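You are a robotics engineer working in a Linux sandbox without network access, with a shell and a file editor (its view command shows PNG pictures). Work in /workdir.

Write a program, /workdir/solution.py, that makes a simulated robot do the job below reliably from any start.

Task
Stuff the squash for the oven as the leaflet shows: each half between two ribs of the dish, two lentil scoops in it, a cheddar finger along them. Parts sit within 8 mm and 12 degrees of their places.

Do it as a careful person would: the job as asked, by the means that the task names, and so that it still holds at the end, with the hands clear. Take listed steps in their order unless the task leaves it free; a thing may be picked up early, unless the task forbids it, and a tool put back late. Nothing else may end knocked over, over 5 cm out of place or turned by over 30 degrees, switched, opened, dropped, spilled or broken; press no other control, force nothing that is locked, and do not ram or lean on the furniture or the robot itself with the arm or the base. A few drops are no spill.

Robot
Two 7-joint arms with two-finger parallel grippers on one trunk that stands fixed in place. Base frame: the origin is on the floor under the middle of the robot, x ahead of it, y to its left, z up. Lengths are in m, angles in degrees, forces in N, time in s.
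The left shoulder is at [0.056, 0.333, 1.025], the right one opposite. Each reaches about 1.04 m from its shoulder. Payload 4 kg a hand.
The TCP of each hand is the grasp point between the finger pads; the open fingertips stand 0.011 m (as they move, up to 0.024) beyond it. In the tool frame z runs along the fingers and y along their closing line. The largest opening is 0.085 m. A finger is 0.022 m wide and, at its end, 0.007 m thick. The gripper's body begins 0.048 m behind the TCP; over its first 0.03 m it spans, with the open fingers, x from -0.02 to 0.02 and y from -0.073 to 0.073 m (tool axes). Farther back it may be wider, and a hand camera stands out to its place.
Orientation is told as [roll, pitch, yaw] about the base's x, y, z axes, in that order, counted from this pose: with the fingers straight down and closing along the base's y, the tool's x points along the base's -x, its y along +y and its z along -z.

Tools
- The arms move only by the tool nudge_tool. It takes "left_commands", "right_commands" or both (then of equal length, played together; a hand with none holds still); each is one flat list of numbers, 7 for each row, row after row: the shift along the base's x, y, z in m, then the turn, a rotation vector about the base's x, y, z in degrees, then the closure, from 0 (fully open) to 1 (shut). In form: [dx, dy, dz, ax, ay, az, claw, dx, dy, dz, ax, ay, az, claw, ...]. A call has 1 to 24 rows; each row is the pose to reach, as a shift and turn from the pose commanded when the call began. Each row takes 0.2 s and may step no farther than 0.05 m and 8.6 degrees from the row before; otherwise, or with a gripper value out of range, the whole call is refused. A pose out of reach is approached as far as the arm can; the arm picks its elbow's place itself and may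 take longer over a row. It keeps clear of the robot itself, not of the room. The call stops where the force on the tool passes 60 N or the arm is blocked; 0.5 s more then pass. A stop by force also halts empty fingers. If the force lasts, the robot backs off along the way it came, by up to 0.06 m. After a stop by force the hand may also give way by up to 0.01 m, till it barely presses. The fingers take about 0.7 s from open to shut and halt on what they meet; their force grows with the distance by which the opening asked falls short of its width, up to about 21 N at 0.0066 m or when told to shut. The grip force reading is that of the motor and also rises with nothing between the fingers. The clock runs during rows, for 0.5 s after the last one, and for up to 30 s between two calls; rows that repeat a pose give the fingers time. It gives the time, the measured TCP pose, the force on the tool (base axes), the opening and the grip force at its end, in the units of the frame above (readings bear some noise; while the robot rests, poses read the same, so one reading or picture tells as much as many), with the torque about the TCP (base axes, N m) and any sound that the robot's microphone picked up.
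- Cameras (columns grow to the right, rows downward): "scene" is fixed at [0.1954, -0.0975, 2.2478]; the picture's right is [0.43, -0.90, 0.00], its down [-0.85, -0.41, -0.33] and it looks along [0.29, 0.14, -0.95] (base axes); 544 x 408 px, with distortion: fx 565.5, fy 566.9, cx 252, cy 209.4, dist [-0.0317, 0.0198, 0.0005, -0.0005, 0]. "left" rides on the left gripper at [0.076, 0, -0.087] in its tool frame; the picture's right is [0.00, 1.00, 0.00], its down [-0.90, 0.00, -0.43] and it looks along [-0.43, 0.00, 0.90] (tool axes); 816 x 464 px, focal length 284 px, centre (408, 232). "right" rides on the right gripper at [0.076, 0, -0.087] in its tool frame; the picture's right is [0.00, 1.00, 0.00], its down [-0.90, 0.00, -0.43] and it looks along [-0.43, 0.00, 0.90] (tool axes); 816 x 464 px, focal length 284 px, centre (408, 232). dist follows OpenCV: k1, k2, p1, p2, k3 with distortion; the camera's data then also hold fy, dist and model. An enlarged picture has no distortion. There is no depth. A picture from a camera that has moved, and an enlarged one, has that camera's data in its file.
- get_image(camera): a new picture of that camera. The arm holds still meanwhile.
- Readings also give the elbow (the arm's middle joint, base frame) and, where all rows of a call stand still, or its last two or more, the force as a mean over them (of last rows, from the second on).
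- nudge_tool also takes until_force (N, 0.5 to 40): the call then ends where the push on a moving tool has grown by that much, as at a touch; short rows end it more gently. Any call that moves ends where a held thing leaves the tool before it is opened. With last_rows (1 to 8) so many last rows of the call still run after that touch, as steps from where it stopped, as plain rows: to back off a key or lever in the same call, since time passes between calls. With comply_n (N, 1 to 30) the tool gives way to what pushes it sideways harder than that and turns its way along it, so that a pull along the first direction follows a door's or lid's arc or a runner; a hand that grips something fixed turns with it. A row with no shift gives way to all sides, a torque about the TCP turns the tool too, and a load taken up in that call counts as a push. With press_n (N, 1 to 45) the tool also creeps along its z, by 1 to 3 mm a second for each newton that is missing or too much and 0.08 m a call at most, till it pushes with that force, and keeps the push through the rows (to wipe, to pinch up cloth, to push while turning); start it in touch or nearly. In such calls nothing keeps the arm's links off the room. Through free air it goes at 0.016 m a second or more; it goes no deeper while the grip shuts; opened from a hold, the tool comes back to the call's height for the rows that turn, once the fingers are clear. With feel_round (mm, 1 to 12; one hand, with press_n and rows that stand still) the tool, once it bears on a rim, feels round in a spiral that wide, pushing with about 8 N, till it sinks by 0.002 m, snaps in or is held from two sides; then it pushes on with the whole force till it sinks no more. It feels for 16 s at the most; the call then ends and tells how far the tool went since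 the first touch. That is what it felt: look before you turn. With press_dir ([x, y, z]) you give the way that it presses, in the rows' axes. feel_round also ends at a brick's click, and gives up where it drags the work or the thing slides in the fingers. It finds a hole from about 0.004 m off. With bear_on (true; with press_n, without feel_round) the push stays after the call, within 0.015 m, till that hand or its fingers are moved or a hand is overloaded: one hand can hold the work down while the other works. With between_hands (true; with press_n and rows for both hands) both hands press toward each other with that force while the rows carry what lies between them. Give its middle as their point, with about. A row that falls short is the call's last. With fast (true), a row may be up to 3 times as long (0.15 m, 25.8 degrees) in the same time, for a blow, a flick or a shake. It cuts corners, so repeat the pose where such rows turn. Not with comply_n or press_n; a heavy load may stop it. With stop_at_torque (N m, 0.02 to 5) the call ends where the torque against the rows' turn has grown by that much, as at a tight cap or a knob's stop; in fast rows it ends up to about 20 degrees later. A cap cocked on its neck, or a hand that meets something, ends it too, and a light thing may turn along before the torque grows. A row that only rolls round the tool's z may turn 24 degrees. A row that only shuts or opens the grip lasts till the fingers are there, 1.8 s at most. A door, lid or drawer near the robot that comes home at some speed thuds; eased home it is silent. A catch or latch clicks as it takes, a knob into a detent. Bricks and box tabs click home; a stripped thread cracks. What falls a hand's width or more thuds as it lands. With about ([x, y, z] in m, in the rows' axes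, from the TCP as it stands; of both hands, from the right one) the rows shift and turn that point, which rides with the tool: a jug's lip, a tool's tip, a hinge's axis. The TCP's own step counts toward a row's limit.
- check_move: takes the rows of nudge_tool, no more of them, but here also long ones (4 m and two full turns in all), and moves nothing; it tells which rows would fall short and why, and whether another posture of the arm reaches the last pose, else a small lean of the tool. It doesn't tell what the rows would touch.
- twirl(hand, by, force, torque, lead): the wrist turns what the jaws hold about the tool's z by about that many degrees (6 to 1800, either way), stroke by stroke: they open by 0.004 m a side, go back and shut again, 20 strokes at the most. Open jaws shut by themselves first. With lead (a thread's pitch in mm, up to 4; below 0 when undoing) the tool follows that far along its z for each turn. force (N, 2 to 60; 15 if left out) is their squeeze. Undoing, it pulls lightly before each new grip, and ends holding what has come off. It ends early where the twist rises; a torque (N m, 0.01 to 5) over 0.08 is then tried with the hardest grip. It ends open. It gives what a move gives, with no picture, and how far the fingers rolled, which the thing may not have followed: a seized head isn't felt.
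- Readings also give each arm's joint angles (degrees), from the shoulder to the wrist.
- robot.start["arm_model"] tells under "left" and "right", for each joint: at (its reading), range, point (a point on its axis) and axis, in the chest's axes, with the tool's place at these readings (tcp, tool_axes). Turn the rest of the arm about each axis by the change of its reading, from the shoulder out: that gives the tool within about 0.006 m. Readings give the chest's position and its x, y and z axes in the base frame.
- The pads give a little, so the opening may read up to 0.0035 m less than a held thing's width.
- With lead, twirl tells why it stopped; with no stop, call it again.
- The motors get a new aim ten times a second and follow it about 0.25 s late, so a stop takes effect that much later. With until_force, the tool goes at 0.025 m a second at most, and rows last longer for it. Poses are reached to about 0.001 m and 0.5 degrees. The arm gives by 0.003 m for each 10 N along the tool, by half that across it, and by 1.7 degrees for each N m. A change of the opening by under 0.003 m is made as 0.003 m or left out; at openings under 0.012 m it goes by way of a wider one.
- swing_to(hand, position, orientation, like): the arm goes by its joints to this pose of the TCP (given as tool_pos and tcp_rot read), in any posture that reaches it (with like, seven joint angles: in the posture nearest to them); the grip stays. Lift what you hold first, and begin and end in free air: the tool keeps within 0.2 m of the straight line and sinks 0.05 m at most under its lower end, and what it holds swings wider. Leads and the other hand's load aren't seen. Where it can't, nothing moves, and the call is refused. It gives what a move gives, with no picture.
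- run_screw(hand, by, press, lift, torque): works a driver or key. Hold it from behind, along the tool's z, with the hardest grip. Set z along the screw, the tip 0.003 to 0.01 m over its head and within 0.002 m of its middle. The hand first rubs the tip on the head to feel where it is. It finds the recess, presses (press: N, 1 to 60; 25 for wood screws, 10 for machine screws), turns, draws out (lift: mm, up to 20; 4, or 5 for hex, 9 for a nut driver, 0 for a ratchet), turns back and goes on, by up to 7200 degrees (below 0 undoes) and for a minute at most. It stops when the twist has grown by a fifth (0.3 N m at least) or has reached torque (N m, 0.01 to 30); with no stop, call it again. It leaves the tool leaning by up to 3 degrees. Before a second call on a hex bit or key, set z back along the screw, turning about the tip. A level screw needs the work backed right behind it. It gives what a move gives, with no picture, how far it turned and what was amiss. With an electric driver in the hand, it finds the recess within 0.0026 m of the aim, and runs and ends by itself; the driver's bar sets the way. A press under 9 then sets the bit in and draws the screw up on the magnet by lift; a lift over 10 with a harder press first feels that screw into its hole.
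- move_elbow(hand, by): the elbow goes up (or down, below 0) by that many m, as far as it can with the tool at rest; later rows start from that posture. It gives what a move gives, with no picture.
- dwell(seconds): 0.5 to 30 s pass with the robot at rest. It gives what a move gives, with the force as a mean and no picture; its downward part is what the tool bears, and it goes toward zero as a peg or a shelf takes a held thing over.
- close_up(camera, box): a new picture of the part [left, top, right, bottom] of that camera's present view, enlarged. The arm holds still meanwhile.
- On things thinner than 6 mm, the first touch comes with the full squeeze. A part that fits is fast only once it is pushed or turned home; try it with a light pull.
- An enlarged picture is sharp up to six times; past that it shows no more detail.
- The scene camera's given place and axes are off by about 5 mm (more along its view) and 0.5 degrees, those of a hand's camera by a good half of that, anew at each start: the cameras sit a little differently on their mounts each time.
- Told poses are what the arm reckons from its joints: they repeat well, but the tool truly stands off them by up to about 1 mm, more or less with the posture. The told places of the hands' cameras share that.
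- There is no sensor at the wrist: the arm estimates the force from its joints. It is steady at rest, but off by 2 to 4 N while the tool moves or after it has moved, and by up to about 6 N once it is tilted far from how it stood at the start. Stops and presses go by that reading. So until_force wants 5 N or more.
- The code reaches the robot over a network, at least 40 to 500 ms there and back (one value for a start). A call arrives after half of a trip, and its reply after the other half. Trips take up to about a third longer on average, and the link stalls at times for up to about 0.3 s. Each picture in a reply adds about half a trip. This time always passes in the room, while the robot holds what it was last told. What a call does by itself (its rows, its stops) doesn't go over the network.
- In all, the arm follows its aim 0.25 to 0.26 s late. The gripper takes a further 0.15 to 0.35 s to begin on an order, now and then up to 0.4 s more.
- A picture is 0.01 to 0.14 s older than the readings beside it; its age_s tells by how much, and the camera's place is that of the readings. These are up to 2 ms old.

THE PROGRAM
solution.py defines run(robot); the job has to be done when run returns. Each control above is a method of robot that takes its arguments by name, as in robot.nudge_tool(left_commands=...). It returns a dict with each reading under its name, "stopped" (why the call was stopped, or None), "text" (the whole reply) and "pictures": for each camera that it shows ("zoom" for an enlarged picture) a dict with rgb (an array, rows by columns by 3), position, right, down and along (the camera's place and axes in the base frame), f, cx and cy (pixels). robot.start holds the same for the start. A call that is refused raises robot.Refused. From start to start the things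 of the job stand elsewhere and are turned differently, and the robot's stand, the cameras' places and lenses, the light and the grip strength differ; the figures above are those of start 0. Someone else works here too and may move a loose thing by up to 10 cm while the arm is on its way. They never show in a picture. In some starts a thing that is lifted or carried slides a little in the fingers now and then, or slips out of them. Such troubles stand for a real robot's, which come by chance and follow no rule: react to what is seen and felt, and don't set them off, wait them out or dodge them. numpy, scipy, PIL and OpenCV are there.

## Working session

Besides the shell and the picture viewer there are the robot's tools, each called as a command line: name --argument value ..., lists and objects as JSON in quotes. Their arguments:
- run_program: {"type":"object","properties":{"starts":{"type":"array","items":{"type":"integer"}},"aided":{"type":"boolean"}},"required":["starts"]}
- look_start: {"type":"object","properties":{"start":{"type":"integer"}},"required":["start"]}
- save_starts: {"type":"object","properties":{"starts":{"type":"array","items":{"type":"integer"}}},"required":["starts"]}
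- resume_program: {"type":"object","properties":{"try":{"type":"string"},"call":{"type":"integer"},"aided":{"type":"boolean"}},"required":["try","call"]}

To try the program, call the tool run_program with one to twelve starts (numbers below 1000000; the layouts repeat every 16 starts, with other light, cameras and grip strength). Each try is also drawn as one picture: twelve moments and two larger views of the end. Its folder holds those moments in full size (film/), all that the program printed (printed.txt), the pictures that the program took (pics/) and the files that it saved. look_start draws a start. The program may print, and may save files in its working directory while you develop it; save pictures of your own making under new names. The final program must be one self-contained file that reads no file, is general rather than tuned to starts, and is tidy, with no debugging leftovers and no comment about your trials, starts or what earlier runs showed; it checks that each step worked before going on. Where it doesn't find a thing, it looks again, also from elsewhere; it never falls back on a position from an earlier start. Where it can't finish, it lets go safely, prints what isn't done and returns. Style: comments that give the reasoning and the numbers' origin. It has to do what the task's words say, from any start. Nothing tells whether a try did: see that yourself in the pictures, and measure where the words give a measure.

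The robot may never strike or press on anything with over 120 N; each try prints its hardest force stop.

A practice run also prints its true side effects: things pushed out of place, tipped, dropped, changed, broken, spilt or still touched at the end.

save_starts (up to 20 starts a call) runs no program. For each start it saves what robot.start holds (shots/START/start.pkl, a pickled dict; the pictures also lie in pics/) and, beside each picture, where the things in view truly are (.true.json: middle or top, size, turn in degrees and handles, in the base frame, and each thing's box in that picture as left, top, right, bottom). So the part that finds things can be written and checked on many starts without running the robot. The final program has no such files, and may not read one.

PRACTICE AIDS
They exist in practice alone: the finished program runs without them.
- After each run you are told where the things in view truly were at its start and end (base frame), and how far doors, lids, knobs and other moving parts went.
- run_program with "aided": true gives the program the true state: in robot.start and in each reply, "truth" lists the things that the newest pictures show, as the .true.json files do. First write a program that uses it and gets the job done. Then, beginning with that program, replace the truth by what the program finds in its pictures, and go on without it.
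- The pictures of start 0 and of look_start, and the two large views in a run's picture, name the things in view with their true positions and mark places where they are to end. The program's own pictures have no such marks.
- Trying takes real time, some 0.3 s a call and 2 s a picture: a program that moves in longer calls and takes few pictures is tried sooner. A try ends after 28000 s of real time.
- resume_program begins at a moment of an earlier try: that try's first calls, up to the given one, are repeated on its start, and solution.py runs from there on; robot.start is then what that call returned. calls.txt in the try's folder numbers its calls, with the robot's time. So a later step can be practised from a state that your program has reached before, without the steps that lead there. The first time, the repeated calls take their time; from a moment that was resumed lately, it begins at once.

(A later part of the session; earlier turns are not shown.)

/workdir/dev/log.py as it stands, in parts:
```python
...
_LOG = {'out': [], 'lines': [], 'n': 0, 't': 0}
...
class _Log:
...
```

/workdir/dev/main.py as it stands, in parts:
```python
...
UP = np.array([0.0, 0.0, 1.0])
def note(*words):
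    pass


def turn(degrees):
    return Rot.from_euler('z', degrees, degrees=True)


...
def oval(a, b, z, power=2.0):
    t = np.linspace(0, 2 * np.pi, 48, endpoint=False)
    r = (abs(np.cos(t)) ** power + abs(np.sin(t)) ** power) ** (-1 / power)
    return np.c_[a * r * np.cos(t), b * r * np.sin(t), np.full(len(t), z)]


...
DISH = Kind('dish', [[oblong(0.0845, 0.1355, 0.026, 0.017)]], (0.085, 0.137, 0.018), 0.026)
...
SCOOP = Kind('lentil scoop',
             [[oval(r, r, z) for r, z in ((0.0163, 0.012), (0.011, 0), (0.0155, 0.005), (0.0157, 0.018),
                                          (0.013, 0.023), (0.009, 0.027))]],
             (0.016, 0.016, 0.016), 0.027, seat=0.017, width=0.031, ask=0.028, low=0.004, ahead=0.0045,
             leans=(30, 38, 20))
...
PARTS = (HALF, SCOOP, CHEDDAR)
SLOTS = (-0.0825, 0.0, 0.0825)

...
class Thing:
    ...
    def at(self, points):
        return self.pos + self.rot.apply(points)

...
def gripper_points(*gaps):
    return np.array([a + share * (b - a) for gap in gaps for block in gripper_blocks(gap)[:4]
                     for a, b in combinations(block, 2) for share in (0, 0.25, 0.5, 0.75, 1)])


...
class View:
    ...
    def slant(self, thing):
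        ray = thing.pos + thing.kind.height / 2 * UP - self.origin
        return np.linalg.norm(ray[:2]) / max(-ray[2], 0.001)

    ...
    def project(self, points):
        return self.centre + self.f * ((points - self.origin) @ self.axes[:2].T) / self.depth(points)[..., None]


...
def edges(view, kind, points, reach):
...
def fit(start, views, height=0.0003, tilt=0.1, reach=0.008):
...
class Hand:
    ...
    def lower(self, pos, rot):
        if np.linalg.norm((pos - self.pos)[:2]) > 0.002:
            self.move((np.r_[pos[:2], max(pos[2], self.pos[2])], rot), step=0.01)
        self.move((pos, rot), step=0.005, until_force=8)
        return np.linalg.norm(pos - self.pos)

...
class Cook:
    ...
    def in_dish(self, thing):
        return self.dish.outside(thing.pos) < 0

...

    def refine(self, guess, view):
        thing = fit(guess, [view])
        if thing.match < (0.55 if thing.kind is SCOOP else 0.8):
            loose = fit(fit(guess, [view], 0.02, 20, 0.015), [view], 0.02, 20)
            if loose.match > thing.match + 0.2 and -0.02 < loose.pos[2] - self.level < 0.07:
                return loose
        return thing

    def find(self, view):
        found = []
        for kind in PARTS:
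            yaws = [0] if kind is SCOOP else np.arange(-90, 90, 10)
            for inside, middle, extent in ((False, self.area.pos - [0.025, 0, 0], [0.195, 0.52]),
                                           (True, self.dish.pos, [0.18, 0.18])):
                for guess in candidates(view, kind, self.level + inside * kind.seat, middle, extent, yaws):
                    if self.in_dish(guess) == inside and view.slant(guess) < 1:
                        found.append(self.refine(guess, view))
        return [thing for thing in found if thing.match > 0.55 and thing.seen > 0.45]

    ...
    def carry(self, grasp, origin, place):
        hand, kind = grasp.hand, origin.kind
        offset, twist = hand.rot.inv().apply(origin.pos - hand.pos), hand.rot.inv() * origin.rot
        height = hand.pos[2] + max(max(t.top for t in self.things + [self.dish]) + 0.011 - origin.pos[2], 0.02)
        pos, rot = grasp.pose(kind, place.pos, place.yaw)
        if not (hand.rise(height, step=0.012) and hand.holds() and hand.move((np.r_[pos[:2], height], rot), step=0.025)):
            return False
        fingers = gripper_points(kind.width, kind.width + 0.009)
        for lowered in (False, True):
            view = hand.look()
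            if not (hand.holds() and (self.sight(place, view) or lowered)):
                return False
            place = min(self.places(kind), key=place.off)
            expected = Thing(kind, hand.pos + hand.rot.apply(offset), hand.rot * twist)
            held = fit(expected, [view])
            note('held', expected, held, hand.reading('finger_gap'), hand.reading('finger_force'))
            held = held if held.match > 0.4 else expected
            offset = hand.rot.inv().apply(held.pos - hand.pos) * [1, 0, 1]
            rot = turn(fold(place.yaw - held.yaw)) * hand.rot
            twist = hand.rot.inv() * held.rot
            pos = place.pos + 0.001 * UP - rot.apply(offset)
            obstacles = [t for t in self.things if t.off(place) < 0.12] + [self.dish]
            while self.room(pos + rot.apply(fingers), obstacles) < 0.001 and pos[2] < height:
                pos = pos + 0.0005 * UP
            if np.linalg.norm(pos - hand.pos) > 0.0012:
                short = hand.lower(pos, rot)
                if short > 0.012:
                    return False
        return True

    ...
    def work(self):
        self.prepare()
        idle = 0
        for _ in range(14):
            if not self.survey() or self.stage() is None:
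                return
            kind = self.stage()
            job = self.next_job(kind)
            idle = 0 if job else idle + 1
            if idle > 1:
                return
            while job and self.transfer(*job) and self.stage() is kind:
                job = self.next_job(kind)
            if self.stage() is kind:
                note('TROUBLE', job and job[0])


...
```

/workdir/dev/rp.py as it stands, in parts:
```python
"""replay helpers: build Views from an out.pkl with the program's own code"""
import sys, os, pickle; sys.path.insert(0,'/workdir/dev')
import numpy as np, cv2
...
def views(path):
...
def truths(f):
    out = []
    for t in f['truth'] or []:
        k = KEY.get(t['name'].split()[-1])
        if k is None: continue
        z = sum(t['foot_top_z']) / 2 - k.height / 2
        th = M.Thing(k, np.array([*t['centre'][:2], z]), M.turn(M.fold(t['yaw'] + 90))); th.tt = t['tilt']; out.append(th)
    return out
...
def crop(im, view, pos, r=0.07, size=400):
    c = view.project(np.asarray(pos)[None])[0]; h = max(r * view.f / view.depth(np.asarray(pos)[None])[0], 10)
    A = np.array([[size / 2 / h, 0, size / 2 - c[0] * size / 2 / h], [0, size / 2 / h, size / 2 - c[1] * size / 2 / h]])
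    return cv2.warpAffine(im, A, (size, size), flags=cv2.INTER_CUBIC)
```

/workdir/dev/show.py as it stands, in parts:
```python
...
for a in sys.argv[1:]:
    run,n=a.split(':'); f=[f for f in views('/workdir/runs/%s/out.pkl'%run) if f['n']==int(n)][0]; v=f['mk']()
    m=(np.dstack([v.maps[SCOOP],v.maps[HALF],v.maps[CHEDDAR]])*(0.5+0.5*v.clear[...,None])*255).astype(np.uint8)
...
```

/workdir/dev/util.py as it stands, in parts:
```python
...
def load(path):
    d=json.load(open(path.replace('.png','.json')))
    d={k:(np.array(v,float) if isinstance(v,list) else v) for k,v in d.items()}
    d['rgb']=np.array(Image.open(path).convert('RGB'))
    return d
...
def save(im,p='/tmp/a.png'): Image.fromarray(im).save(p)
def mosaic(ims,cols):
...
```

View /tmp/a.png

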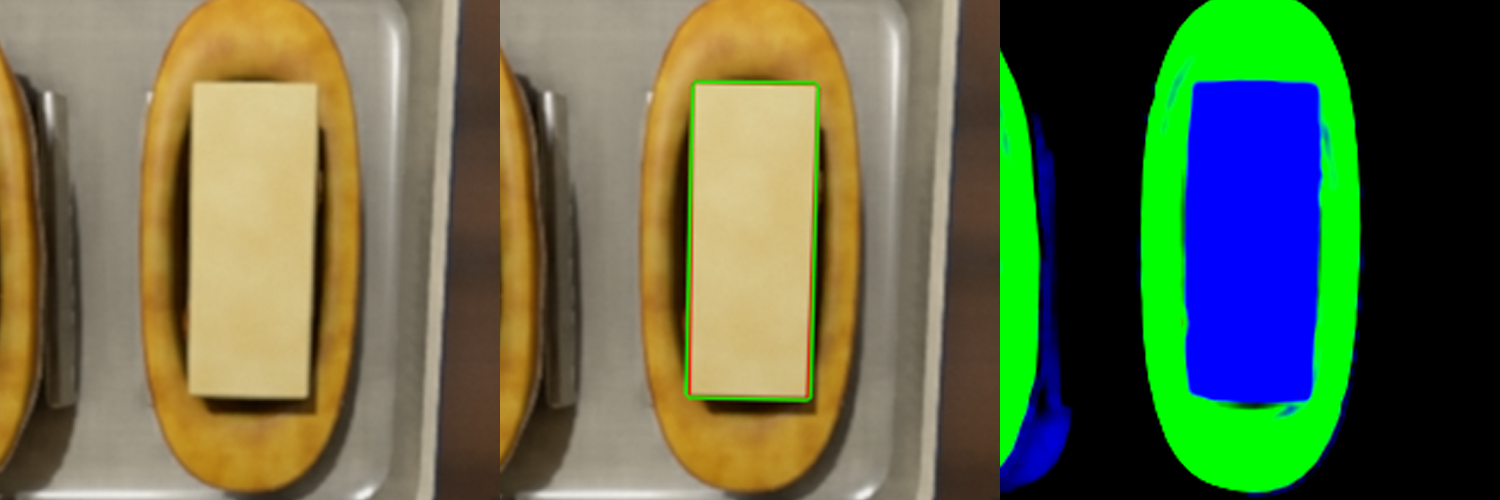

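```bash
cd /workdir; cat > dev/slips.py <<'E'
import pickle, glob, sys, numpy as np
for p in sorted(glob.glob('/workdir/runs/%s*/out.pkl' % (sys.argv[1] if len(sys.argv)>1 else ''))):
    try: o = pickle.load(open(p,'rb'))
    except Exception: continue
    if not isinstance(o, list) or not o or not isinstance(o[0], dict): continue
    tilted=set()
    for n, r in enumerate(o):
        if 'left the tool' in str(r.get('stopped')):
            side = 'left' if 'left hand' in r['stopped'] else 'right'
            g = next(m for m in range(n-1,0,-1) if side+'_finger_gap' in o[m] and o[m][side+'_finger_force']<0.8)
            pos=np.array(r[side+'_tool_pos']); g1=o[g+1]
            print(p.split('/')[-2], n, r['stopped'][:18], 'gap %.3f'%g1.get(side+'_finger_gap',0), 'moved', np.round((pos-np.array(g1.get(side+'_tool_pos',pos)))*1000), 'after %.1fs'%(r['time']-g1.get('time',0)))
        for t in r.get('truth') or []:
            if t.get('tilt',0)>8 and t['name'].split()[-1] in ('half','scoop','finger'):
                k=(t['name'],round(t['tilt']/10))
                if k not in tilted: tilted.add(k); print('    ',p.split('/')[-2], n, 'TILT', t['name'], t['tilt'], t['centre'], t['foot_top_z'])
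E
python3 dev/slips.py
```

```text
006_start0 52 stopped in row 4 ( gap 0.037 moved [0. 0. 0.] after 0.0s
006_start0 76 stopped in row 4 ( gap 0.034 moved [0. 0. 0.] after 0.0s
     006_start0 77 TILT lentil stuffing scoop 180 [0.728, -0.2, 0.773] [0.76, 0.787]
006_start0 100 stopped in row 8 ( gap 0.031 moved [ 25. 164.  51.] after 3.4s
     006_start0 107 TILT lentil stuffing scoop 152 [0.732, -0.206, 0.776] [0.755, 0.797]
     006_start0 108 TILT lentil stuffing scoop 104 [0.723, -0.199, 0.776] [0.754, 0.798]
     006_start0 109 TILT lentil stuffing scoop 88 [0.726, -0.203, 0.775] [0.755, 0.795]
     006_start0 109 TILT lentil stuffing scoop 137 [0.748, -0.274, 0.777] [0.756, 0.798]
006_start0 110 stopped in row 1 ( gap 0.029 moved [0. 0. 0.] after 0.0s
     006_start0 123 TILT cheddar finger 16 [0.691, 0.018, 0.792] [0.777, 0.807]
     006_start0 136 TILT cheddar finger 34 [0.695, 0.1, 0.801] [0.777, 0.824]
006_start1 76 stopped in row 4 ( gap 0.039 moved [0. 0. 0.] after 0.0s
006_start6 112 stopped in row 4 ( gap 0.032 moved [0. 0. 0.] after 0.0s
013_start1 205 stopped in row 5 ( gap 0.028 moved [ 27. -79.  68.] after 4.4s
014_start20 46 stopped in row 5 ( gap 0.056 moved [ 1.  1. 47.] after 1.7s
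017_start16 228 stopped in row 5 ( gap 0.028 moved [ 24. -68.  69.] after 3.7s
017_start23 224 stopped in row 11  gap 0.028 moved [  51. -145.   69.] after 4.8s
018_start36 207 stopped in row 7 ( gap 0.028 moved [-0. -0. 69.] after 2.1s
018_start36 248 stopped in row 7 ( gap 0.028 moved [-0.  0. 66.] after 1.8s
018_start38 39 stopped in row 5 ( gap 0.056 moved [-1.  0. 47.] after 2.0s
     018_start38 39 TILT hollow squash half 10 [0.711, 0.217, 0.779] [0.758, 0.799]
018_start38 267 stopped in row 5 ( gap 0.028 moved [ 39. -91.  65.] after 3.4s
```

```bash
cd /workdir; cat > /tmp/t2.py <<'E'
import sys,glob; sys.path.insert(0,'/workdir/dev')
from rp import *
res={}
for p in sorted(glob.glob('/workdir/runs/018_start3[0-6]/out.pkl')):
    for f in views(p):
        if f['force']<0.8: continue
        T=[t for t in truths(f) if t.kind is not DISH and np.linalg.norm(t.pos+t.kind.height/2*UP-f['pos'])<0.035]
        if not T: continue
        t=min(T,key=lambda t:abs(t.kind.width-f['gap'])*3+np.linalg.norm(t.pos+t.kind.height/2*UP-f['pos'])); v=f['mk']()
        g=replace(t,pos=t.pos+[0,0,0.004])
        a=fit(t,[v]); b=fit(g,[v],height=0.01)
        res.setdefault(t.kind.name,[]).append([*(1000*(b.pos-t.pos)),a.match,b.match])
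for k,r in res.items():
    r=np.array(r); print(k,len(r)); print(np.round(np.percentile(r,[0,5,50,95,100],axis=0),2))
E
python3 /tmp/t2.py
```

```text
squash half 42
[[-0.56 -1.14 -0.4   0.98  0.98]
 [-0.29 -0.95 -0.17  0.99  0.99]
 [ 0.31 -0.14  0.66  1.    1.  ]
 [ 1.    0.56  1.21  1.    1.  ]
 [ 1.15  0.88  1.46  1.    1.  ]]
lentil scoop 84
[[ -0.81  -2.39 -18.48   0.53   0.7 ]
 [ -0.48  -1.55 -17.44   0.6    0.74]
 [  0.56   0.51 -13.73   0.73   0.83]
 [  1.37   1.9   -5.64   0.86   0.92]
 [  1.71   2.35  -2.82   0.92   0.96]]
cheddar finger 44
[[-0.82 -1.53 -2.41  0.93  0.91]
 [-0.1  -1.28 -1.91  0.93  0.93]
 [ 0.47 -0.11 -0.77  0.97  0.97]
 [ 1.3   1.17 -0.12  1.    1.  ]
 [ 1.52  1.67 -0.05  1.    1.  ]]
```

```bash
cd /workdir; cp dev/main.py dev/main_v2.py; python3 - <<'E'
s=open('dev/main.py').read()
old=s[s.index("    def refine(self, guess, view):"):s.index("    def find(self, view):")]
new='''    def refine(self, guess, view):
        kind = guess.kind
        seat = self.level + kind.seat * self.in_dish(guess)
        plain = fit(Thing(kind, np.r_[guess.pos[:2], seat], turn(guess.yaw)), [view])
        if plain.match > (0.55 if kind is SCOOP else 0.8):
            return plain
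        loose = fit(fit(guess, [view], 0.02, 20, 0.015), [view], 0.02, 20)
        loose.match -= 0.2
        return loose if loose.match > plain.match and -0.02 < loose.pos[2] - self.level < 0.07 else plain

'''
s=s.replace(old,new)
s=s.replace('''            held = fit(expected, [view])
''','''            held, slid = fit(expected, [view]), fit(expected, [view], height=0.01)
            if kind is not SCOOP and slid.pos[2] < held.pos[2] - 0.003:
                held = slid
''')
s=s.replace('''            if np.linalg.norm(pos - hand.pos) > 0.0012:
                short = hand.lower(pos, rot)
                if short > 0.012:
                    return False
''','''            pos[2] = max(pos[2], lowest)
            if np.linalg.norm(pos - hand.pos) > 0.0012 and hand.lower(pos, rot) > 0.012:
                return False
            lowest = hand.pos[2] + 0.002 if hand.pos[2] > pos[2] + 0.002 else 0
''')
s=s.replace('''        fingers = gripper_points(kind.width, kind.width + 0.009)
''','''        fingers, lowest = gripper_points(kind.width, kind.width + 0.009), 0
''')
s=s.replace("for _ in range(14):","for _ in range(ROUNDS):").replace("SLOTS = (","ROUNDS = 14\nSLOTS = (")
open('dev/main.py','w').write(s)
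E
cat > dev/stress.py <<'E'


# ---------------------------------------------------------------- stress test: lets go of parts on purpose
ROUNDS = 30
_P = {0.056: 0.45, 0.031: 0.4, 0.028: 0.5}
_get = _Log.__getattr__
def _stress(s, k):
    g = _get(s, k)
    if k != 'nudge_tool': return g
    def h(**kw):
        if 'rng' not in _LOG: _LOG['rng'] = np.random.default_rng(int(abs(s.start['right_joint angles'][0] * 1000 + s.start['left_tool_pos'][1] * 1e5)))
        rng = _LOG['rng']
        side = 'left' if 'left_commands' in kw else 'right'; rows = np.array(kw[side + '_commands']).reshape(-1, 7)
        last = next(r for r in _LOG['out'][::-1] if side + '_finger_force' in r); gap = last[side + '_finger_gap']
        if last[side + '_finger_force'] > 0.8 and np.linalg.norm(rows[-1, :2]) > 0.09 and rng.random() < _P[min(_P, key=lambda w: abs(w - gap))] and _LOG.get('drops', 0) < 7:
            n = len(rows); k0 = int(rng.uniform(0.25, 0.9) * n)
            rows[k0:, 6] -= 0.1; rows = rows[:k0 + 3]
            r = g(**{side + '_commands': rows.ravel().tolist()}); r['stopped'] = 'FAKE DROP'; _LOG['drops'] = _LOG.get('drops', 0) + 1
            note('FAKE', gap, k0, n); return r
        return g(**kw)
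    return h
_Log.__getattr__ = _stress
E
cat dev/main.py dev/log.py dev/stress.py > solution.py; python3 -c "import solution"
```

```text
(no output)
```

run_program --starts '[40,41,42,43,44,45,46,47]' --aided true

```text
start 40: the program ran to its end; ended at 254 s after 144 calls; force stops 0; side effects: none; picture: runs/019_start40/film.png
truly, at the start (base frame, m): hollow squash half middle [0.662, 0.405, 0.775], turned -90.0 degrees; lentil stuffing scoop middle [0.697, -0.145, 0.773], turned -90.0 degrees; lentil stuffing scoop middle [0.622, -0.145, 0.773], turned -90.0 degrees; cheddar finger middle [0.537, 0.359, 0.765], turned 56.0 degrees; hollow squash half middle [0.662, 0.322, 0.775], turned -90.0 degrees; lentil stuffing scoop middle [0.684, -0.215, 0.773], turned -159.0 degrees; lentil stuffing scoop middle [0.622, -0.215, 0.773], turned -90.0 degrees; cheddar finger middle [0.552, 0.26, 0.765], turned 0.0 degrees; hollow squash half middle [0.662, 0.239, 0.775], turned -90.0 degrees; lentil stuffing scoop middle [0.697, -0.285, 0.773], turned -90.0 degrees; lentil stuffing scoop middle [0.622, -0.285, 0.773], turned -90.0 degrees; cheddar finger middle [0.552, -0.215, 0.765], turned 0.0 degrees; ribbed oven dish middle [0.644, 0.05, 0.773], turned -90.0 degrees; walnut carving board middle [0.622, 0.05, 0.755], turned -90.0 degrees; dinner fork middle [0.855, 0.217, 0.772], turned 19.0 degrees
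truly, at the end (base frame, m): hollow squash half middle [0.643, -0.033, 0.78], turned -90.0 degrees; lentil stuffing scoop middle [0.697, -0.145, 0.773], turned -90.0 degrees; lentil stuffing scoop middle [0.622, -0.145, 0.773], turned -90.0 degrees; cheddar finger middle [0.537, 0.359, 0.765], turned 56.0 degrees; hollow squash half middle [0.643, 0.048, 0.811], turned -87.0 degrees; lentil stuffing scoop middle [0.684, -0.215, 0.773], turned -159.0 degrees; lentil stuffing scoop middle [0.622, -0.215, 0.773], turned -90.0 degrees; cheddar finger middle [0.552, 0.26, 0.765], turned 0.0 degrees; hollow squash half middle [0.644, 0.05, 0.78], turned -89.0 degrees; lentil stuffing scoop middle [0.697, -0.285, 0.773], turned -90.0 degrees; lentil stuffing scoop middle [0.622, -0.285, 0.773], turned -90.0 degrees; cheddar finger middle [0.552, -0.215, 0.765], turned 0.0 degrees; cream side plate middle [0.649, 0.607, 0.76], turned -22.0 degrees
Not in place: 1 x squash half, 6 x lentil scoop, 3 x cheddar finger
calls 144 time 253.8 troubles 5

start 41: the program ran to its end; ended at 651 s after 347 calls; force stops 0; side effects: none; picture: runs/019_start41/film.png
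truly, at the start (base frame, m): hollow squash half middle [0.662, 0.405, 0.775], turned -90.0 degrees; lentil stuffing scoop middle [0.689, -0.152, 0.773], turned 116.0 degrees; lentil stuffing scoop middle [0.633, -0.157, 0.773], turned -67.0 degrees; cheddar finger middle [0.552, 0.375, 0.765], turned 0.0 degrees; hollow squash half middle [0.662, 0.322, 0.775], turned -90.0 degrees; lentil stuffing scoop middle [0.697, -0.215, 0.773], turned -90.0 degrees; lentil stuffing scoop middle [0.635, -0.21, 0.773], turned -7.0 degrees; cheddar finger middle [0.566, 0.244, 0.765], turned -10.0 degrees; hollow squash half middle [0.662, 0.239, 0.775], turned -90.0 degrees; lentil stuffing scoop middle [0.697, -0.285, 0.773], turned -90.0 degrees; lentil stuffing scoop middle [0.622, -0.285, 0.773], turned -90.0 degrees; cheddar finger middle [0.552, -0.215, 0.765], turned 0.0 degrees; ribbed oven dish middle [0.644, 0.05, 0.773], turned -90.0 degrees; walnut carving board middle [0.622, 0.05, 0.755], turned -90.0 degrees
truly, at the end (base frame, m): hollow squash half middle [0.643, 0.131, 0.78], turned -90.0 degrees; lentil stuffing scoop middle [0.655, 0.13, 0.79], turned 117.0 degrees; lentil stuffing scoop middle [0.62, -0.031, 0.79], turned -39.0 degrees; cheddar finger middle [0.643, 0.049, 0.811], turned 91.0 degrees; hollow squash half middle [0.643, 0.049, 0.78], turned -90.0 degrees; lentil stuffing scoop middle [0.66, 0.05, 0.79], turned -90.0 degrees; lentil stuffing scoop middle [0.621, 0.131, 0.79], turned -9.0 degrees; cheddar finger middle [0.643, 0.131, 0.809], turned 90.0 degrees; hollow squash half middle [0.643, -0.032, 0.78], turned -91.0 degrees; lentil stuffing scoop middle [0.657, -0.029, 0.792], turned -84.0 degrees; lentil stuffing scoop middle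 [0.622, 0.051, 0.792], turned 27.0 degrees; cheddar finger middle [0.619, -0.111, 0.765], turned -98.0 degrees; cream side plate middle [0.65, 0.631, 0.76], turned 16.0 degrees
Not in place: 1 x cheddar finger
calls 347 time 651.2 troubles 7

start 42: the program ran to its end; ended at 710 s after 343 calls; force stops 0; side effects: none; picture: runs/019_start42/film.png
truly, at the start (base frame, m): hollow squash half middle [0.712, 0.405, 0.775], turned -90.0 degrees; lentil stuffing scoop middle [0.747, -0.145, 0.773], turned -90.0 degrees; lentil stuffing scoop middle [0.672, -0.145, 0.773], turned -90.0 degrees; cheddar finger middle [0.602, 0.375, 0.765], turned 0.0 degrees; hollow squash half middle [0.712, 0.322, 0.775], turned -90.0 degrees; lentil stuffing scoop middle [0.747, -0.215, 0.773], turned -90.0 degrees; lentil stuffing scoop middle [0.672, -0.215, 0.773], turned -90.0 degrees; cheddar finger middle [0.602, 0.26, 0.765], turned 0.0 degrees; hollow squash half middle [0.712, 0.239, 0.775], turned -90.0 degrees; lentil stuffing scoop middle [0.734, -0.269, 0.773], turned -128.0 degrees; lentil stuffing scoop middle [0.672, -0.285, 0.773], turned -90.0 degrees; cheddar finger middle [0.593, -0.217, 0.765], turned -161.0 degrees; walnut carving board middle [0.672, 0.05, 0.755], turned -90.0 degrees; ribbed oven dish middle [0.694, 0.05, 0.773], turned -90.0 degrees
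truly, at the end (base frame, m): hollow squash half middle [0.692, 0.05, 0.78], turned -91.0 degrees; lentil stuffing scoop middle [0.755, 0.007, 0.78], turned -12.0 degrees; lentil stuffing scoop middle [0.711, 0.134, 0.79], turned -85.0 degrees; cheddar finger middle [0.602, 0.375, 0.765], turned 0.0 degrees; hollow squash half middle [0.693, 0.134, 0.78], turned -90.0 degrees; lentil stuffing scoop middle [0.675, 0.134, 0.79], turned -120.0 degrees; lentil stuffing scoop middle [0.709, 0.049, 0.79], turned -87.0 degrees; cheddar finger middle [0.602, 0.26, 0.765], turned 0.0 degrees; hollow squash half middle [0.692, -0.031, 0.78], turned -90.0 degrees; lentil stuffing scoop middle [0.709, -0.029, 0.79], turned 114.0 degrees; lentil stuffing scoop middle [0.674, 0.051, 0.79], turned -90.0 degrees; cheddar finger middle [0.593, -0.217, 0.765], turned -161.0 degrees; cream side plate middle [0.754, 0.612, 0.76], turned -7.0 degrees
Not in place: 1 x lentil scoop, 3 x cheddar finger
calls 343 time 709.3 troubles 9

start 43: the program ran to its end; ended at 813 s after 481 calls; force stops 0; side effects: none; picture: runs/019_start43/film.png
truly, at the start (base frame, m): hollow squash half middle [0.612, 0.255, 0.775], turned -90.0 degrees; lentil stuffing scoop middle [0.647, -0.295, 0.773], turned -90.0 degrees; lentil stuffing scoop middle [0.555, -0.308, 0.773], turned 147.0 degrees; cheddar finger middle [0.502, 0.225, 0.765], turned 0.0 degrees; hollow squash half middle [0.612, 0.172, 0.775], turned -90.0 degrees; lentil stuffing scoop middle [0.647, -0.365, 0.773], turned -90.0 degrees; lentil stuffing scoop middle [0.572, -0.365, 0.773], turned -90.0 degrees; cheddar finger middle [0.502, 0.11, 0.765], turned 0.0 degrees; hollow squash half middle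 [0.612, 0.089, 0.775], turned -90.0 degrees; lentil stuffing scoop middle [0.647, -0.435, 0.773], turned -90.0 degrees; lentil stuffing scoop middle [0.567, -0.45, 0.773], turned 6.0 degrees; cheddar finger middle [0.502, -0.365, 0.765], turned 0.0 degrees; ribbed oven dish middle [0.594, -0.1, 0.773], turned -90.0 degrees; walnut carving board middle [0.572, -0.1, 0.755], turned -90.0 degrees; squash leaflet middle [0.835, -0.285, 0.883], turned -88.0 degrees
truly, at the end (base frame, m): hollow squash half middle [0.595, -0.02, 0.78], turned -91.0 degrees; lentil stuffing scoop middle [0.613, -0.021, 0.79], turned -91.0 degrees; lentil stuffing scoop middle [0.576, -0.02, 0.79], turned 145.0 degrees; cheddar finger middle [0.502, 0.225, 0.765], turned 0.0 degrees; hollow squash half middle [0.594, -0.099, 0.78], turned -90.0 degrees; lentil stuffing scoop middle [0.591, -0.102, 0.792], turned 94.0 degrees; lentil stuffing scoop middle [0.618, -0.099, 0.792], turned -89.0 degrees; cheddar finger middle [0.502, 0.11, 0.765], turned 0.0 degrees; hollow squash half middle [0.593, -0.182, 0.78], turned -90.0 degrees; lentil stuffing scoop middle [0.564, -0.1, 0.806], turned -91.0 degrees; lentil stuffing scoop middle [0.611, -0.183, 0.792], turned 90.0 degrees; cheddar finger middle [0.502, -0.365, 0.765], turned 0.0 degrees; cream side plate middle [0.731, 0.457, 0.76], turned 6.0 degrees
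Not in place: 1 x lentil scoop, 3 x cheddar finger
calls 481 time 812.8 troubles 13

start 44: the program ran to its end; ended at 883 s after 475 calls; force stops 0; side effects: none; picture: runs/019_start44/film.png
truly, at the start (base frame, m): hollow squash half middle [0.662, 0.305, 0.775], turned -90.0 degrees; lentil stuffing scoop middle [0.697, -0.245, 0.773], turned -90.0 degrees; lentil stuffing scoop middle [0.622, -0.245, 0.773], turned -90.0 degrees; cheddar finger middle [0.552, 0.275, 0.765], turned 0.0 degrees; hollow squash half middle [0.662, 0.222, 0.775], turned -90.0 degrees; lentil stuffing scoop middle [0.697, -0.315, 0.773], turned -90.0 degrees; lentil stuffing scoop middle [0.613, -0.305, 0.773], turned 131.0 degrees; cheddar finger middle [0.552, 0.16, 0.765], turned 0.0 degrees; hollow squash half middle [0.662, 0.139, 0.775], turned -90.0 degrees; lentil stuffing scoop middle [0.697, -0.385, 0.773], turned -90.0 degrees; lentil stuffing scoop middle [0.622, -0.385, 0.773], turned -90.0 degrees; cheddar finger middle [0.552, -0.315, 0.765], turned 0.0 degrees; ribbed oven dish middle [0.644, -0.05, 0.773], turned -90.0 degrees; walnut carving board middle [0.622, -0.05, 0.755], turned -90.0 degrees; dinner fork middle [0.855, 0.117, 0.772], turned 19.0 degrees
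truly, at the end (base frame, m): hollow squash half middle [0.644, 0.032, 0.78], turned -90.0 degrees; lentil stuffing scoop middle [0.653, -0.047, 0.792], turned -69.0 degrees; lentil stuffing scoop middle [0.661, 0.031, 0.79], turned -92.0 degrees; cheddar finger middle [0.642, -0.047, 0.812], turned 93.0 degrees; hollow squash half middle [0.643, -0.131, 0.78], turned -90.0 degrees; lentil stuffing scoop middle [0.625, 0.032, 0.79], turned -90.0 degrees; lentil stuffing scoop middle [0.66, -0.133, 0.792], turned -173.0 degrees; cheddar finger middle [0.605, -0.01, 0.779], turned -2.0 degrees; hollow squash half middle [0.642, -0.047, 0.78], turned -88.0 degrees; lentil stuffing scoop middle [0.625, -0.131, 0.79], turned -90.0 degrees; lentil stuffing scoop middle [0.622, -0.048, 0.79], turned -88.0 degrees; cheddar finger middle [0.643, -0.132, 0.812], turned -90.0 degrees; cream side plate middle [0.658, 0.532, 0.76], turned -5.0 degrees
Not in place: 1 x cheddar finger
calls 475 time 882.4 troubles 11

start 45: the program ran to its end; ended at 901 s after 502 calls; force stops 0; side effects: none; picture: runs/019_start45/film.png
truly, at the start (base frame, m): hollow squash half middle [0.662, 0.405, 0.775], turned -90.0 degrees; lentil stuffing scoop middle [0.697, -0.145, 0.773], turned -90.0 degrees; lentil stuffing scoop middle [0.622, -0.145, 0.773], turned -90.0 degrees; cheddar finger middle [0.552, 0.375, 0.765], turned 0.0 degrees; hollow squash half middle [0.662, 0.322, 0.775], turned -90.0 degrees; lentil stuffing scoop middle [0.694, -0.198, 0.773], turned -160.0 degrees; lentil stuffing scoop middle [0.622, -0.215, 0.773], turned -90.0 degrees; cheddar finger middle [0.542, 0.274, 0.765], turned 47.0 degrees; hollow squash half middle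 [0.662, 0.239, 0.775], turned -90.0 degrees; lentil stuffing scoop middle [0.697, -0.285, 0.773], turned -90.0 degrees; lentil stuffing scoop middle [0.62, -0.268, 0.773], turned -62.0 degrees; cheddar finger middle [0.552, -0.215, 0.765], turned 0.0 degrees; walnut carving board middle [0.622, 0.05, 0.755], turned -90.0 degrees; ribbed oven dish middle [0.644, 0.05, 0.773], turned -90.0 degrees; dinner fork middle [0.855, 0.217, 0.772], turned 19.0 degrees
truly, at the end (base frame, m): hollow squash half middle [0.643, 0.049, 0.78], turned -90.0 degrees; lentil stuffing scoop middle [0.655, 0.136, 0.792], turned -100.0 degrees; lentil stuffing scoop middle [0.624, 0.133, 0.79], turned -88.0 degrees; cheddar finger middle [0.633, 0.17, 0.794], turned 90.0 degrees; hollow squash half middle [0.643, 0.133, 0.78], turned -87.0 degrees; lentil stuffing scoop middle [0.667, 0.049, 0.79], turned -174.0 degrees; lentil stuffing scoop middle [0.626, 0.049, 0.79], turned -138.0 degrees; cheddar finger middle [0.644, 0.049, 0.809], turned 90.0 degrees; hollow squash half middle [0.643, -0.032, 0.78], turned -90.0 degrees; lentil stuffing scoop middle [0.624, -0.032, 0.79], turned -90.0 degrees; lentil stuffing scoop middle [0.66, -0.032, 0.79], turned -63.0 degrees; cheddar finger middle [0.644, -0.033, 0.809], turned -90.0 degrees; cream side plate middle [0.734, 0.615, 0.76], turned -15.0 degrees
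Not in place: 1 x cheddar finger
calls 502 time 900.6 troubles 13

start 46: the program ran to its end; ended at 1032 s after 588 calls; force stops 0; side effects: none; picture: runs/019_start46/film.png
truly, at the start (base frame, m): hollow squash half middle [0.612, 0.405, 0.775], turned -90.0 degrees; lentil stuffing scoop middle [0.647, -0.145, 0.773], turned -90.0 degrees; lentil stuffing scoop middle [0.572, -0.145, 0.773], turned -90.0 degrees; cheddar finger middle [0.502, 0.375, 0.765], turned 0.0 degrees; hollow squash half middle [0.612, 0.322, 0.775], turned -90.0 degrees; lentil stuffing scoop middle [0.643, -0.208, 0.773], turned 106.0 degrees; lentil stuffing scoop middle [0.572, -0.215, 0.773], turned -90.0 degrees; cheddar finger middle [0.502, 0.26, 0.765], turned 0.0 degrees; hollow squash half middle [0.612, 0.239, 0.775], turned -90.0 degrees; lentil stuffing scoop middle [0.647, -0.285, 0.773], turned -90.0 degrees; lentil stuffing scoop middle [0.572, -0.285, 0.773], turned -90.0 degrees; cheddar finger middle [0.502, -0.215, 0.765], turned 0.0 degrees; cream side plate middle [0.615, 0.567, 0.76], turned 1.0 degrees; ribbed oven dish middle [0.594, 0.05, 0.773], turned -90.0 degrees; walnut carving board middle [0.572, 0.05, 0.755], turned -90.0 degrees; squash leaflet middle [0.825, -0.126, 0.883], turned -86.0 degrees
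truly, at the end (base frame, m): hollow squash half middle [0.587, 0.133, 0.78], turned -91.0 degrees; lentil stuffing scoop middle [0.608, 0.132, 0.79], turned -89.0 degrees; lentil stuffing scoop middle [0.568, 0.132, 0.793], turned 53.0 degrees; cheddar finger middle [0.583, 0.168, 0.779], turned -169.0 degrees; hollow squash half middle [0.592, 0.049, 0.78], turned -89.0 degrees; lentil stuffing scoop middle [0.608, 0.047, 0.79], turned 95.0 degrees; lentil stuffing scoop middle [0.574, 0.049, 0.79], turned -90.0 degrees; cheddar finger middle [0.593, 0.048, 0.809], turned 91.0 degrees; hollow squash half middle [0.593, -0.034, 0.78], turned -90.0 degrees; lentil stuffing scoop middle [0.61, -0.034, 0.79], turned -88.0 degrees; lentil stuffing scoop middle [0.576, -0.035, 0.79], turned -1.0 degrees; cheddar finger middle [0.594, -0.035, 0.809], turned -90.0 degrees; cream side plate middle [0.615, 0.567, 0.76], turned 1.0 degrees
Not in place: 1 x cheddar finger
calls 588 time 1031.9 troubles 18

start 47: the program ran to its end; ended at 701 s after 458 calls; force stops 0; side effects: none; picture: runs/019_start47/film.png
truly, at the start (base frame, m): hollow squash half middle [0.712, 0.305, 0.775], turned -90.0 degrees; lentil stuffing scoop middle [0.747, -0.245, 0.773], turned -90.0 degrees; lentil stuffing scoop middle [0.672, -0.245, 0.773], turned -90.0 degrees; cheddar finger middle [0.602, 0.275, 0.765], turned 0.0 degrees; hollow squash half middle [0.712, 0.222, 0.775], turned -90.0 degrees; lentil stuffing scoop middle [0.747, -0.315, 0.773], turned -90.0 degrees; lentil stuffing scoop middle [0.672, -0.315, 0.773], turned -90.0 degrees; cheddar finger middle [0.602, 0.16, 0.765], turned 0.0 degrees; hollow squash half middle [0.712, 0.139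, 0.775], turned -90.0 degrees; lentil stuffing scoop middle [0.766, -0.366, 0.773], turned -53.0 degrees; lentil stuffing scoop middle [0.672, -0.385, 0.773], turned -90.0 degrees; cheddar finger middle [0.602, -0.315, 0.765], turned 0.0 degrees; walnut carving board middle [0.672, -0.05, 0.755], turned -90.0 degrees; ribbed oven dish middle [0.694, -0.05, 0.773], turned -90.0 degrees
truly, at the end (base frame, m): hollow squash half middle [0.693, 0.035, 0.78], turned -89.0 degrees; lentil stuffing scoop middle [0.711, 0.035, 0.79], turned -93.0 degrees; lentil stuffing scoop middle [0.675, 0.036, 0.79], turned -88.0 degrees; cheddar finger middle [0.602, 0.275, 0.765], turned 0.0 degrees; hollow squash half middle [0.693, -0.12, 0.784], turned -80.0 degrees; lentil stuffing scoop middle [0.709, -0.047, 0.79], turned -90.0 degrees; lentil stuffing scoop middle [0.672, -0.046, 0.794], turned 122.0 degrees; cheddar finger middle [0.602, 0.16, 0.765], turned 0.0 degrees; hollow squash half middle [0.692, -0.047, 0.78], turned -90.0 degrees; lentil stuffing scoop middle [0.7, -0.126, 0.795], turned -16.0 degrees; lentil stuffing scoop middle [0.672, -0.385, 0.773], turned -90.0 degrees; cheddar finger middle [0.602, -0.315, 0.765], turned 0.0 degrees; cream side plate middle [0.703, 0.53, 0.76], turned 32.0 degrees
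Not in place: 1 x squash half, 2 x lentil scoop, 3 x cheddar finger
calls 458 time 700.8 troubles 12
```

```bash
cd /workdir; cat > dev/fake.py <<'E'
"""for each deliberate drop: the state that the next steep picture of the dish shows"""
import sys,glob; sys.path.insert(0,'/workdir/dev')
from rp import *
ims=[]
for p in sorted(glob.glob('/workdir/runs/%s*/out.pkl'%sys.argv[1])):
    V=views(p); L=[l.split() for l in open(p.replace('out.pkl','log.txt'))]
    for l in L:
        if len(l)>2 and l[2]=='FAKE':
            n=int(l[0]); f=next((f for f in V if f['n']>n),None)
            if f is None: continue
            v=f['mk'](); d=[t for t in truths(f) if t.kind is DISH]
            if not d: continue
            c=v.project(d[0].pos[None])[0]; im=f['pic']['rgb']
            x0=int(np.clip(c[0]-200,0,416)); y0=int(np.clip(c[1]-130,0,204)); im=cv2.resize(im[y0:y0+260,x0:x0+400],(260,169),interpolation=cv2.INTER_AREA).copy()
            tl=','.join('%s%d'%(t.kind.name.split()[-1][0],t.tt) for t in truths(f) if t.tt>5)
            cv2.putText(im,'%s:%d %s %s'%(p.split('/')[-2][-2:],f['n'],l[3][3:5],tl),(3,14),0,0.45,(255,0,255),1); ims.append(im)
print(len(ims)); save(mosaic(ims,7))
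E
python3 dev/fake.py 019
```

```text
34
```

View /tmp/a.png

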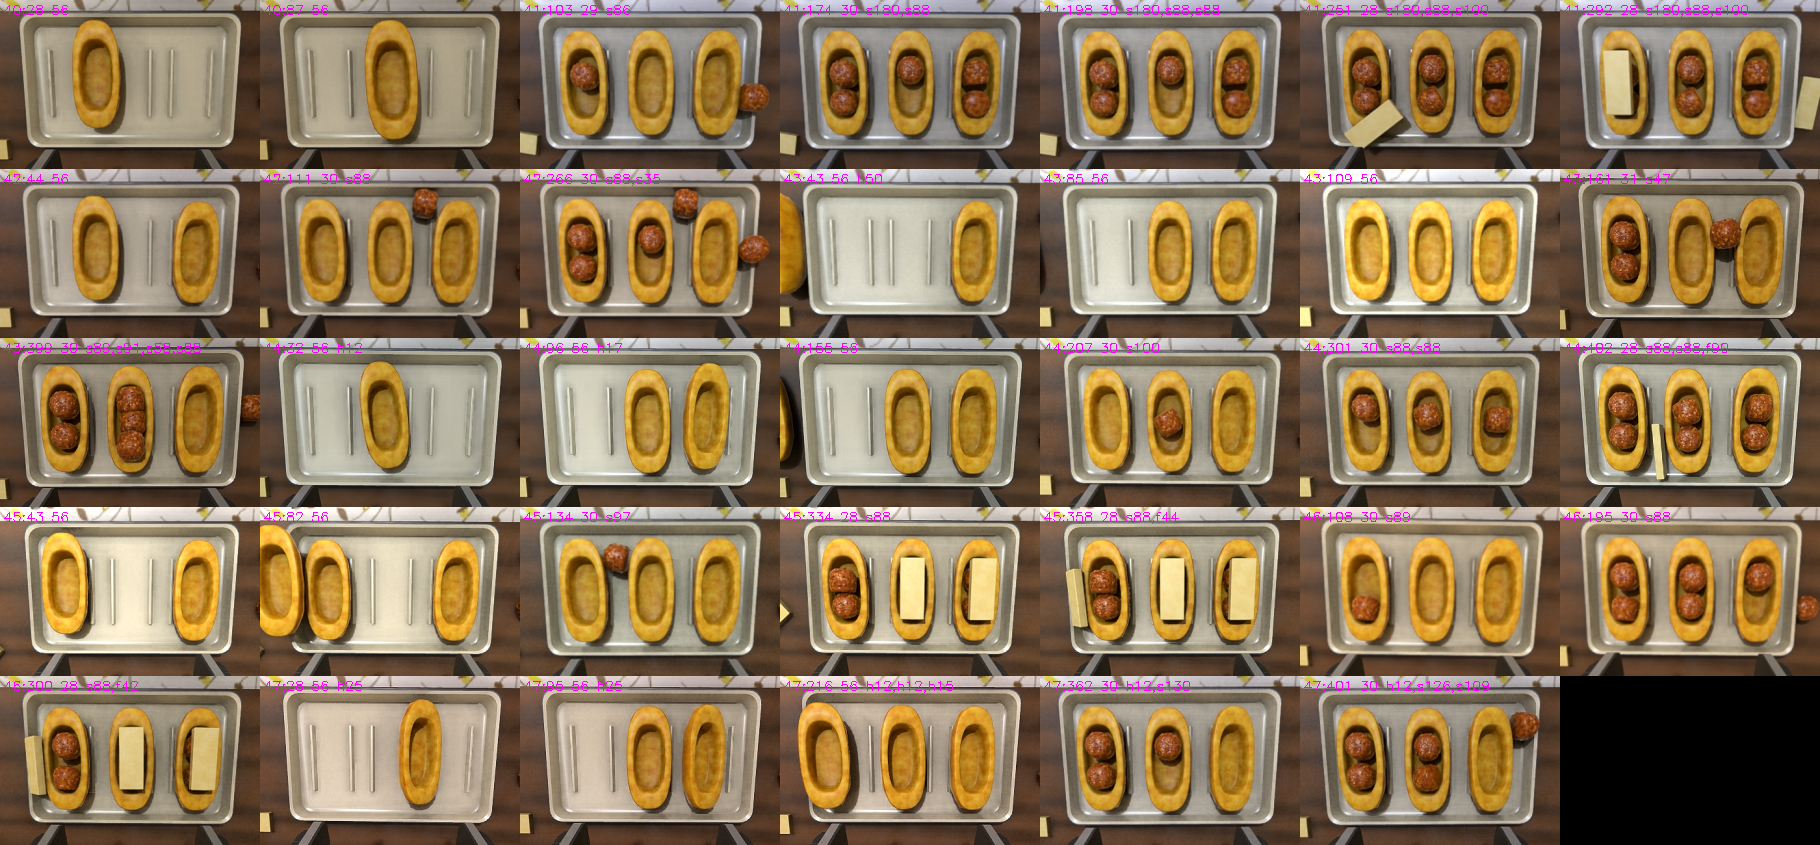

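```bash
cd /workdir; cat > /tmp/t3.py <<'E'
import sys,glob; sys.path.insert(0,'/workdir/dev')
from rp import *
ims={0:[],90:[],180:[]}
for p in ['019_start41','019_start44','019_start46']:
    for f in views('/workdir/runs/%s/out.pkl'%p):
        if f['force']>0.8: continue
        T=[t for t in truths(f) if t.kind is SCOOP]
        if not T: continue
        v=None
        for t in T:
            d=np.linalg.norm(t.pos-f['pos'])
            k=min(ims,key=lambda a:abs(a-t.tt))
            if d<0.125 and abs(k-t.tt)<12:
                v=v or f['mk'](); c=t.pos+0.0135*UP; uv=v.project(c[None])[0]
                if 40<uv[0]<776 and 40<uv[1]<424 and v.clear[int(uv[1]),int(uv[0])]:
                    im=crop(f['pic']['rgb'],v,c,0.024,200); cv2.putText(im,'%s:%d t%d s%.1f'%(p[-2:],f['n'],t.tt,v.slant(t)),(3,14),0,0.45,(255,255,255),1); ims[k].append((v.slant(t),im))
out=[]
for k in ims:
    L=sorted(ims[k],key=lambda x:x[0]); print(k,len(L)); out+=[L[int(i)][1] for i in np.linspace(0,len(L)-1,8)]
save(mosaic(out,8))
E
python3 /tmp/t3.py
```

```text
0 303
90 88
180 18
```

View /tmp/a.png

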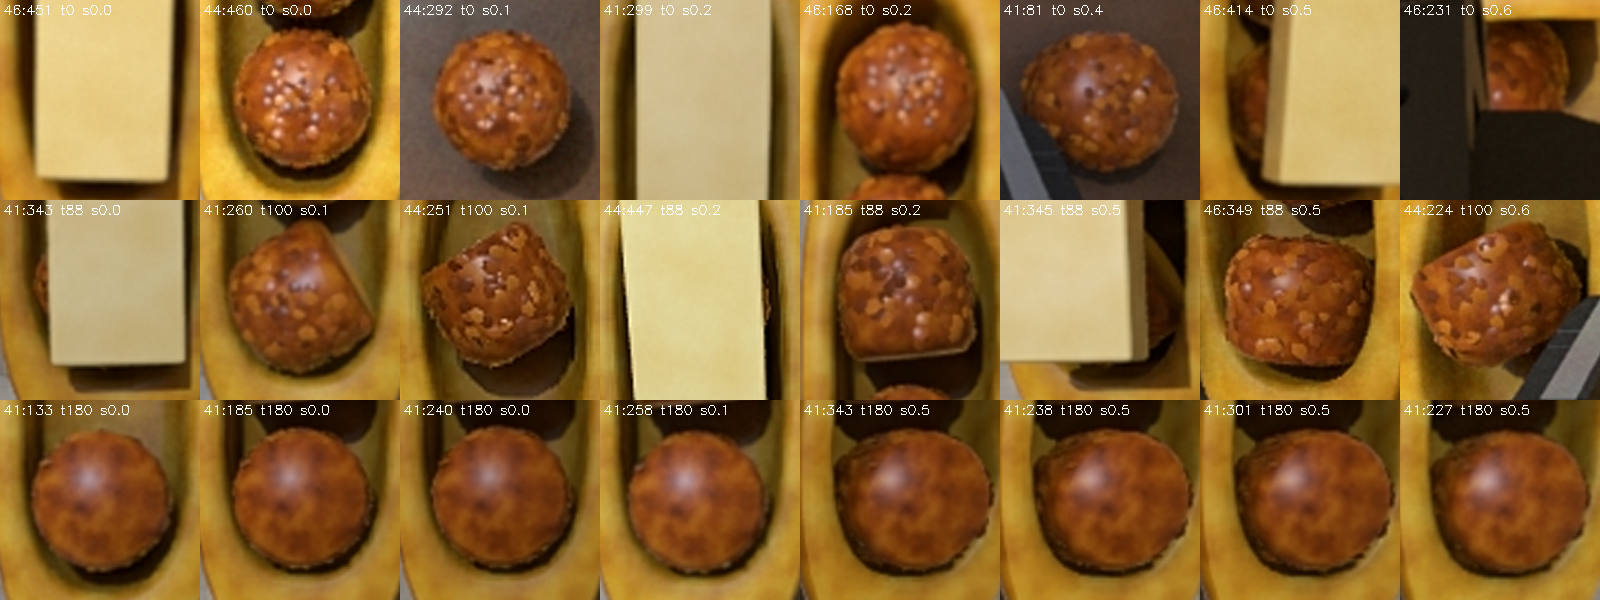

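```bash
cd /workdir; cat > /tmp/t4.py <<'E'
import sys,glob; sys.path.insert(0,'/workdir/dev')
from rp import *
D=[]
for p in ['018_start28','018_start30','018_start33','018_start35','018_start37']:
    for f in views('/workdir/runs/%s/out.pkl'%p):
        if f['force']>0.8: continue
        T=[t for t in truths(f) if t.kind is SCOOP and t.tt==0 and t.pos[2]<0.762 and np.linalg.norm(t.pos-f['pos'])<0.15]
        if not T: continue
        v=f['mk'](); v.maps={SCOOP:v.maps[SCOOP]}
        T=[t for t in T if v.slant(t)<1.3]
        if T and len(D)<70: D.append((v,T))
Z=np.array([0,0.003,0.008,0.013,0.018,0.022,0.025,0.027]); R=np.array([0.0135,0.015,0.016,0.0163,0.0155,0.0135,0.011,0.007])
for it in range(6):
    SCOOP.bodies=[[oval(r,r,z) for r,z in zip(R,Z)]]
    A=[];b=[];ms=[]
    for v,T in D:
        for t in T:
            t2=fit(t,[v],reach=0.003)
            if t2.seen<0.9 or t2.match<0.6: continue
            ms.append(t2.match)
            spots,push,miss,w,vis,px=edges(v,SCOOP,t.at(np.concatenate(SCOOP.bodies[0])),0.003)
            loc=spots-t.pos; rad=loc*[1,1,0]; rad/=np.linalg.norm(rad,axis=1)[:,None]
            g=(push*rad).sum(1); W=np.array([np.interp(loc[:,2],Z,np.eye(len(Z))[i]) for i in range(len(Z))]).T
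            k=(w>0.6)&vis&(abs(miss)<0.0028)
            A.append((W*g[:,None])[k]); b.append(miss[k])
    A=np.concatenate(A); b=np.concatenate(b); d=np.linalg.solve(A.T@A+5*np.eye(len(Z)),A.T@b); R=R+d
    print(np.round(R*1000,1), (abs(A).sum(0)).round(), np.std(b).round(5), np.mean(ms).round(3), len(ms))
E
python3 /tmp/t4.py
cat > /tmp/t5.py <<'E'
import sys,glob; sys.path.insert(0,'/workdir/dev')
from rp import *
ims=[]
for p,ns in (('019_start41',(185,260,240)),('019_start44',(251,))):
    for f in views('/workdir/runs/%s/out.pkl'%p):
        if f['n'] not in ns: continue
        v=f['mk']()
        for t in truths(f):
            if t.kind is SCOOP and 80<t.tt<110 and v.slant(t)<0.25:
                c=t.pos+0.0135*UP; im=crop(f['pic']['rgb'],v,c,0.025,500)
                for k in range(0,500,50): cv2.line(im,(k,0),(k,499),(255,255,255),1); cv2.line(im,(0,k),(499,k),(255,255,255),1)
                ims.append(im); print(p,f['n'],t.tt,(c-v.origin).round(3))
save(mosaic(ims[:3],3))
E
python3 /tmp/t5.py
```

```text
[13.  14.8 15.6 16.3 16.  14.7 11.9  7. ] [  44.  877.  869. 5389. 2999.  411.   26.    0.] 0.00081 0.977 120
[12.8 14.8 15.5 16.1 15.9 14.9 11.9  7. ] [   9. 1088.  281. 3076. 4631. 1311.    6.    0.] 0.00071 0.981 117
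[12.8 14.8 15.5 16.1 15.8 14.9 11.9  7. ] [2.000e+00 1.190e+03 1.910e+02 2.962e+03 4.395e+03 1.673e+03 0.000e+00
 0.000e+00] 0.00071 0.981 117
[12.7 14.8 15.4 16.1 15.8 14.9 11.9  7. ] [2.000e+00 1.176e+03 2.390e+02 2.965e+03 4.277e+03 1.750e+03 0.000e+00
 0.000e+00] 0.00071 0.981 117
[12.7 14.8 15.4 16.1 15.8 14.9 11.9  7. ] [2.000e+00 1.201e+03 1.620e+02 3.081e+03 4.192e+03 1.774e+03 0.000e+00
 0.000e+00] 0.00071 0.981 117
[12.7 14.8 15.4 16.1 15.8 14.9 11.9  7. ] [2.000e+00 1.210e+03 1.430e+02 3.129e+03 4.133e+03 1.795e+03 0.000e+00
 0.000e+00] 0.00071 0.981 117
019_start41 185 88 [ 0.03   0.002 -0.172]
019_start41 240 88 [ 0.03   0.003 -0.173]
019_start41 260 100 [-0.009  0.001 -0.169]
019_start44 251 100 [ 0.019  0.004 -0.2  ]
```

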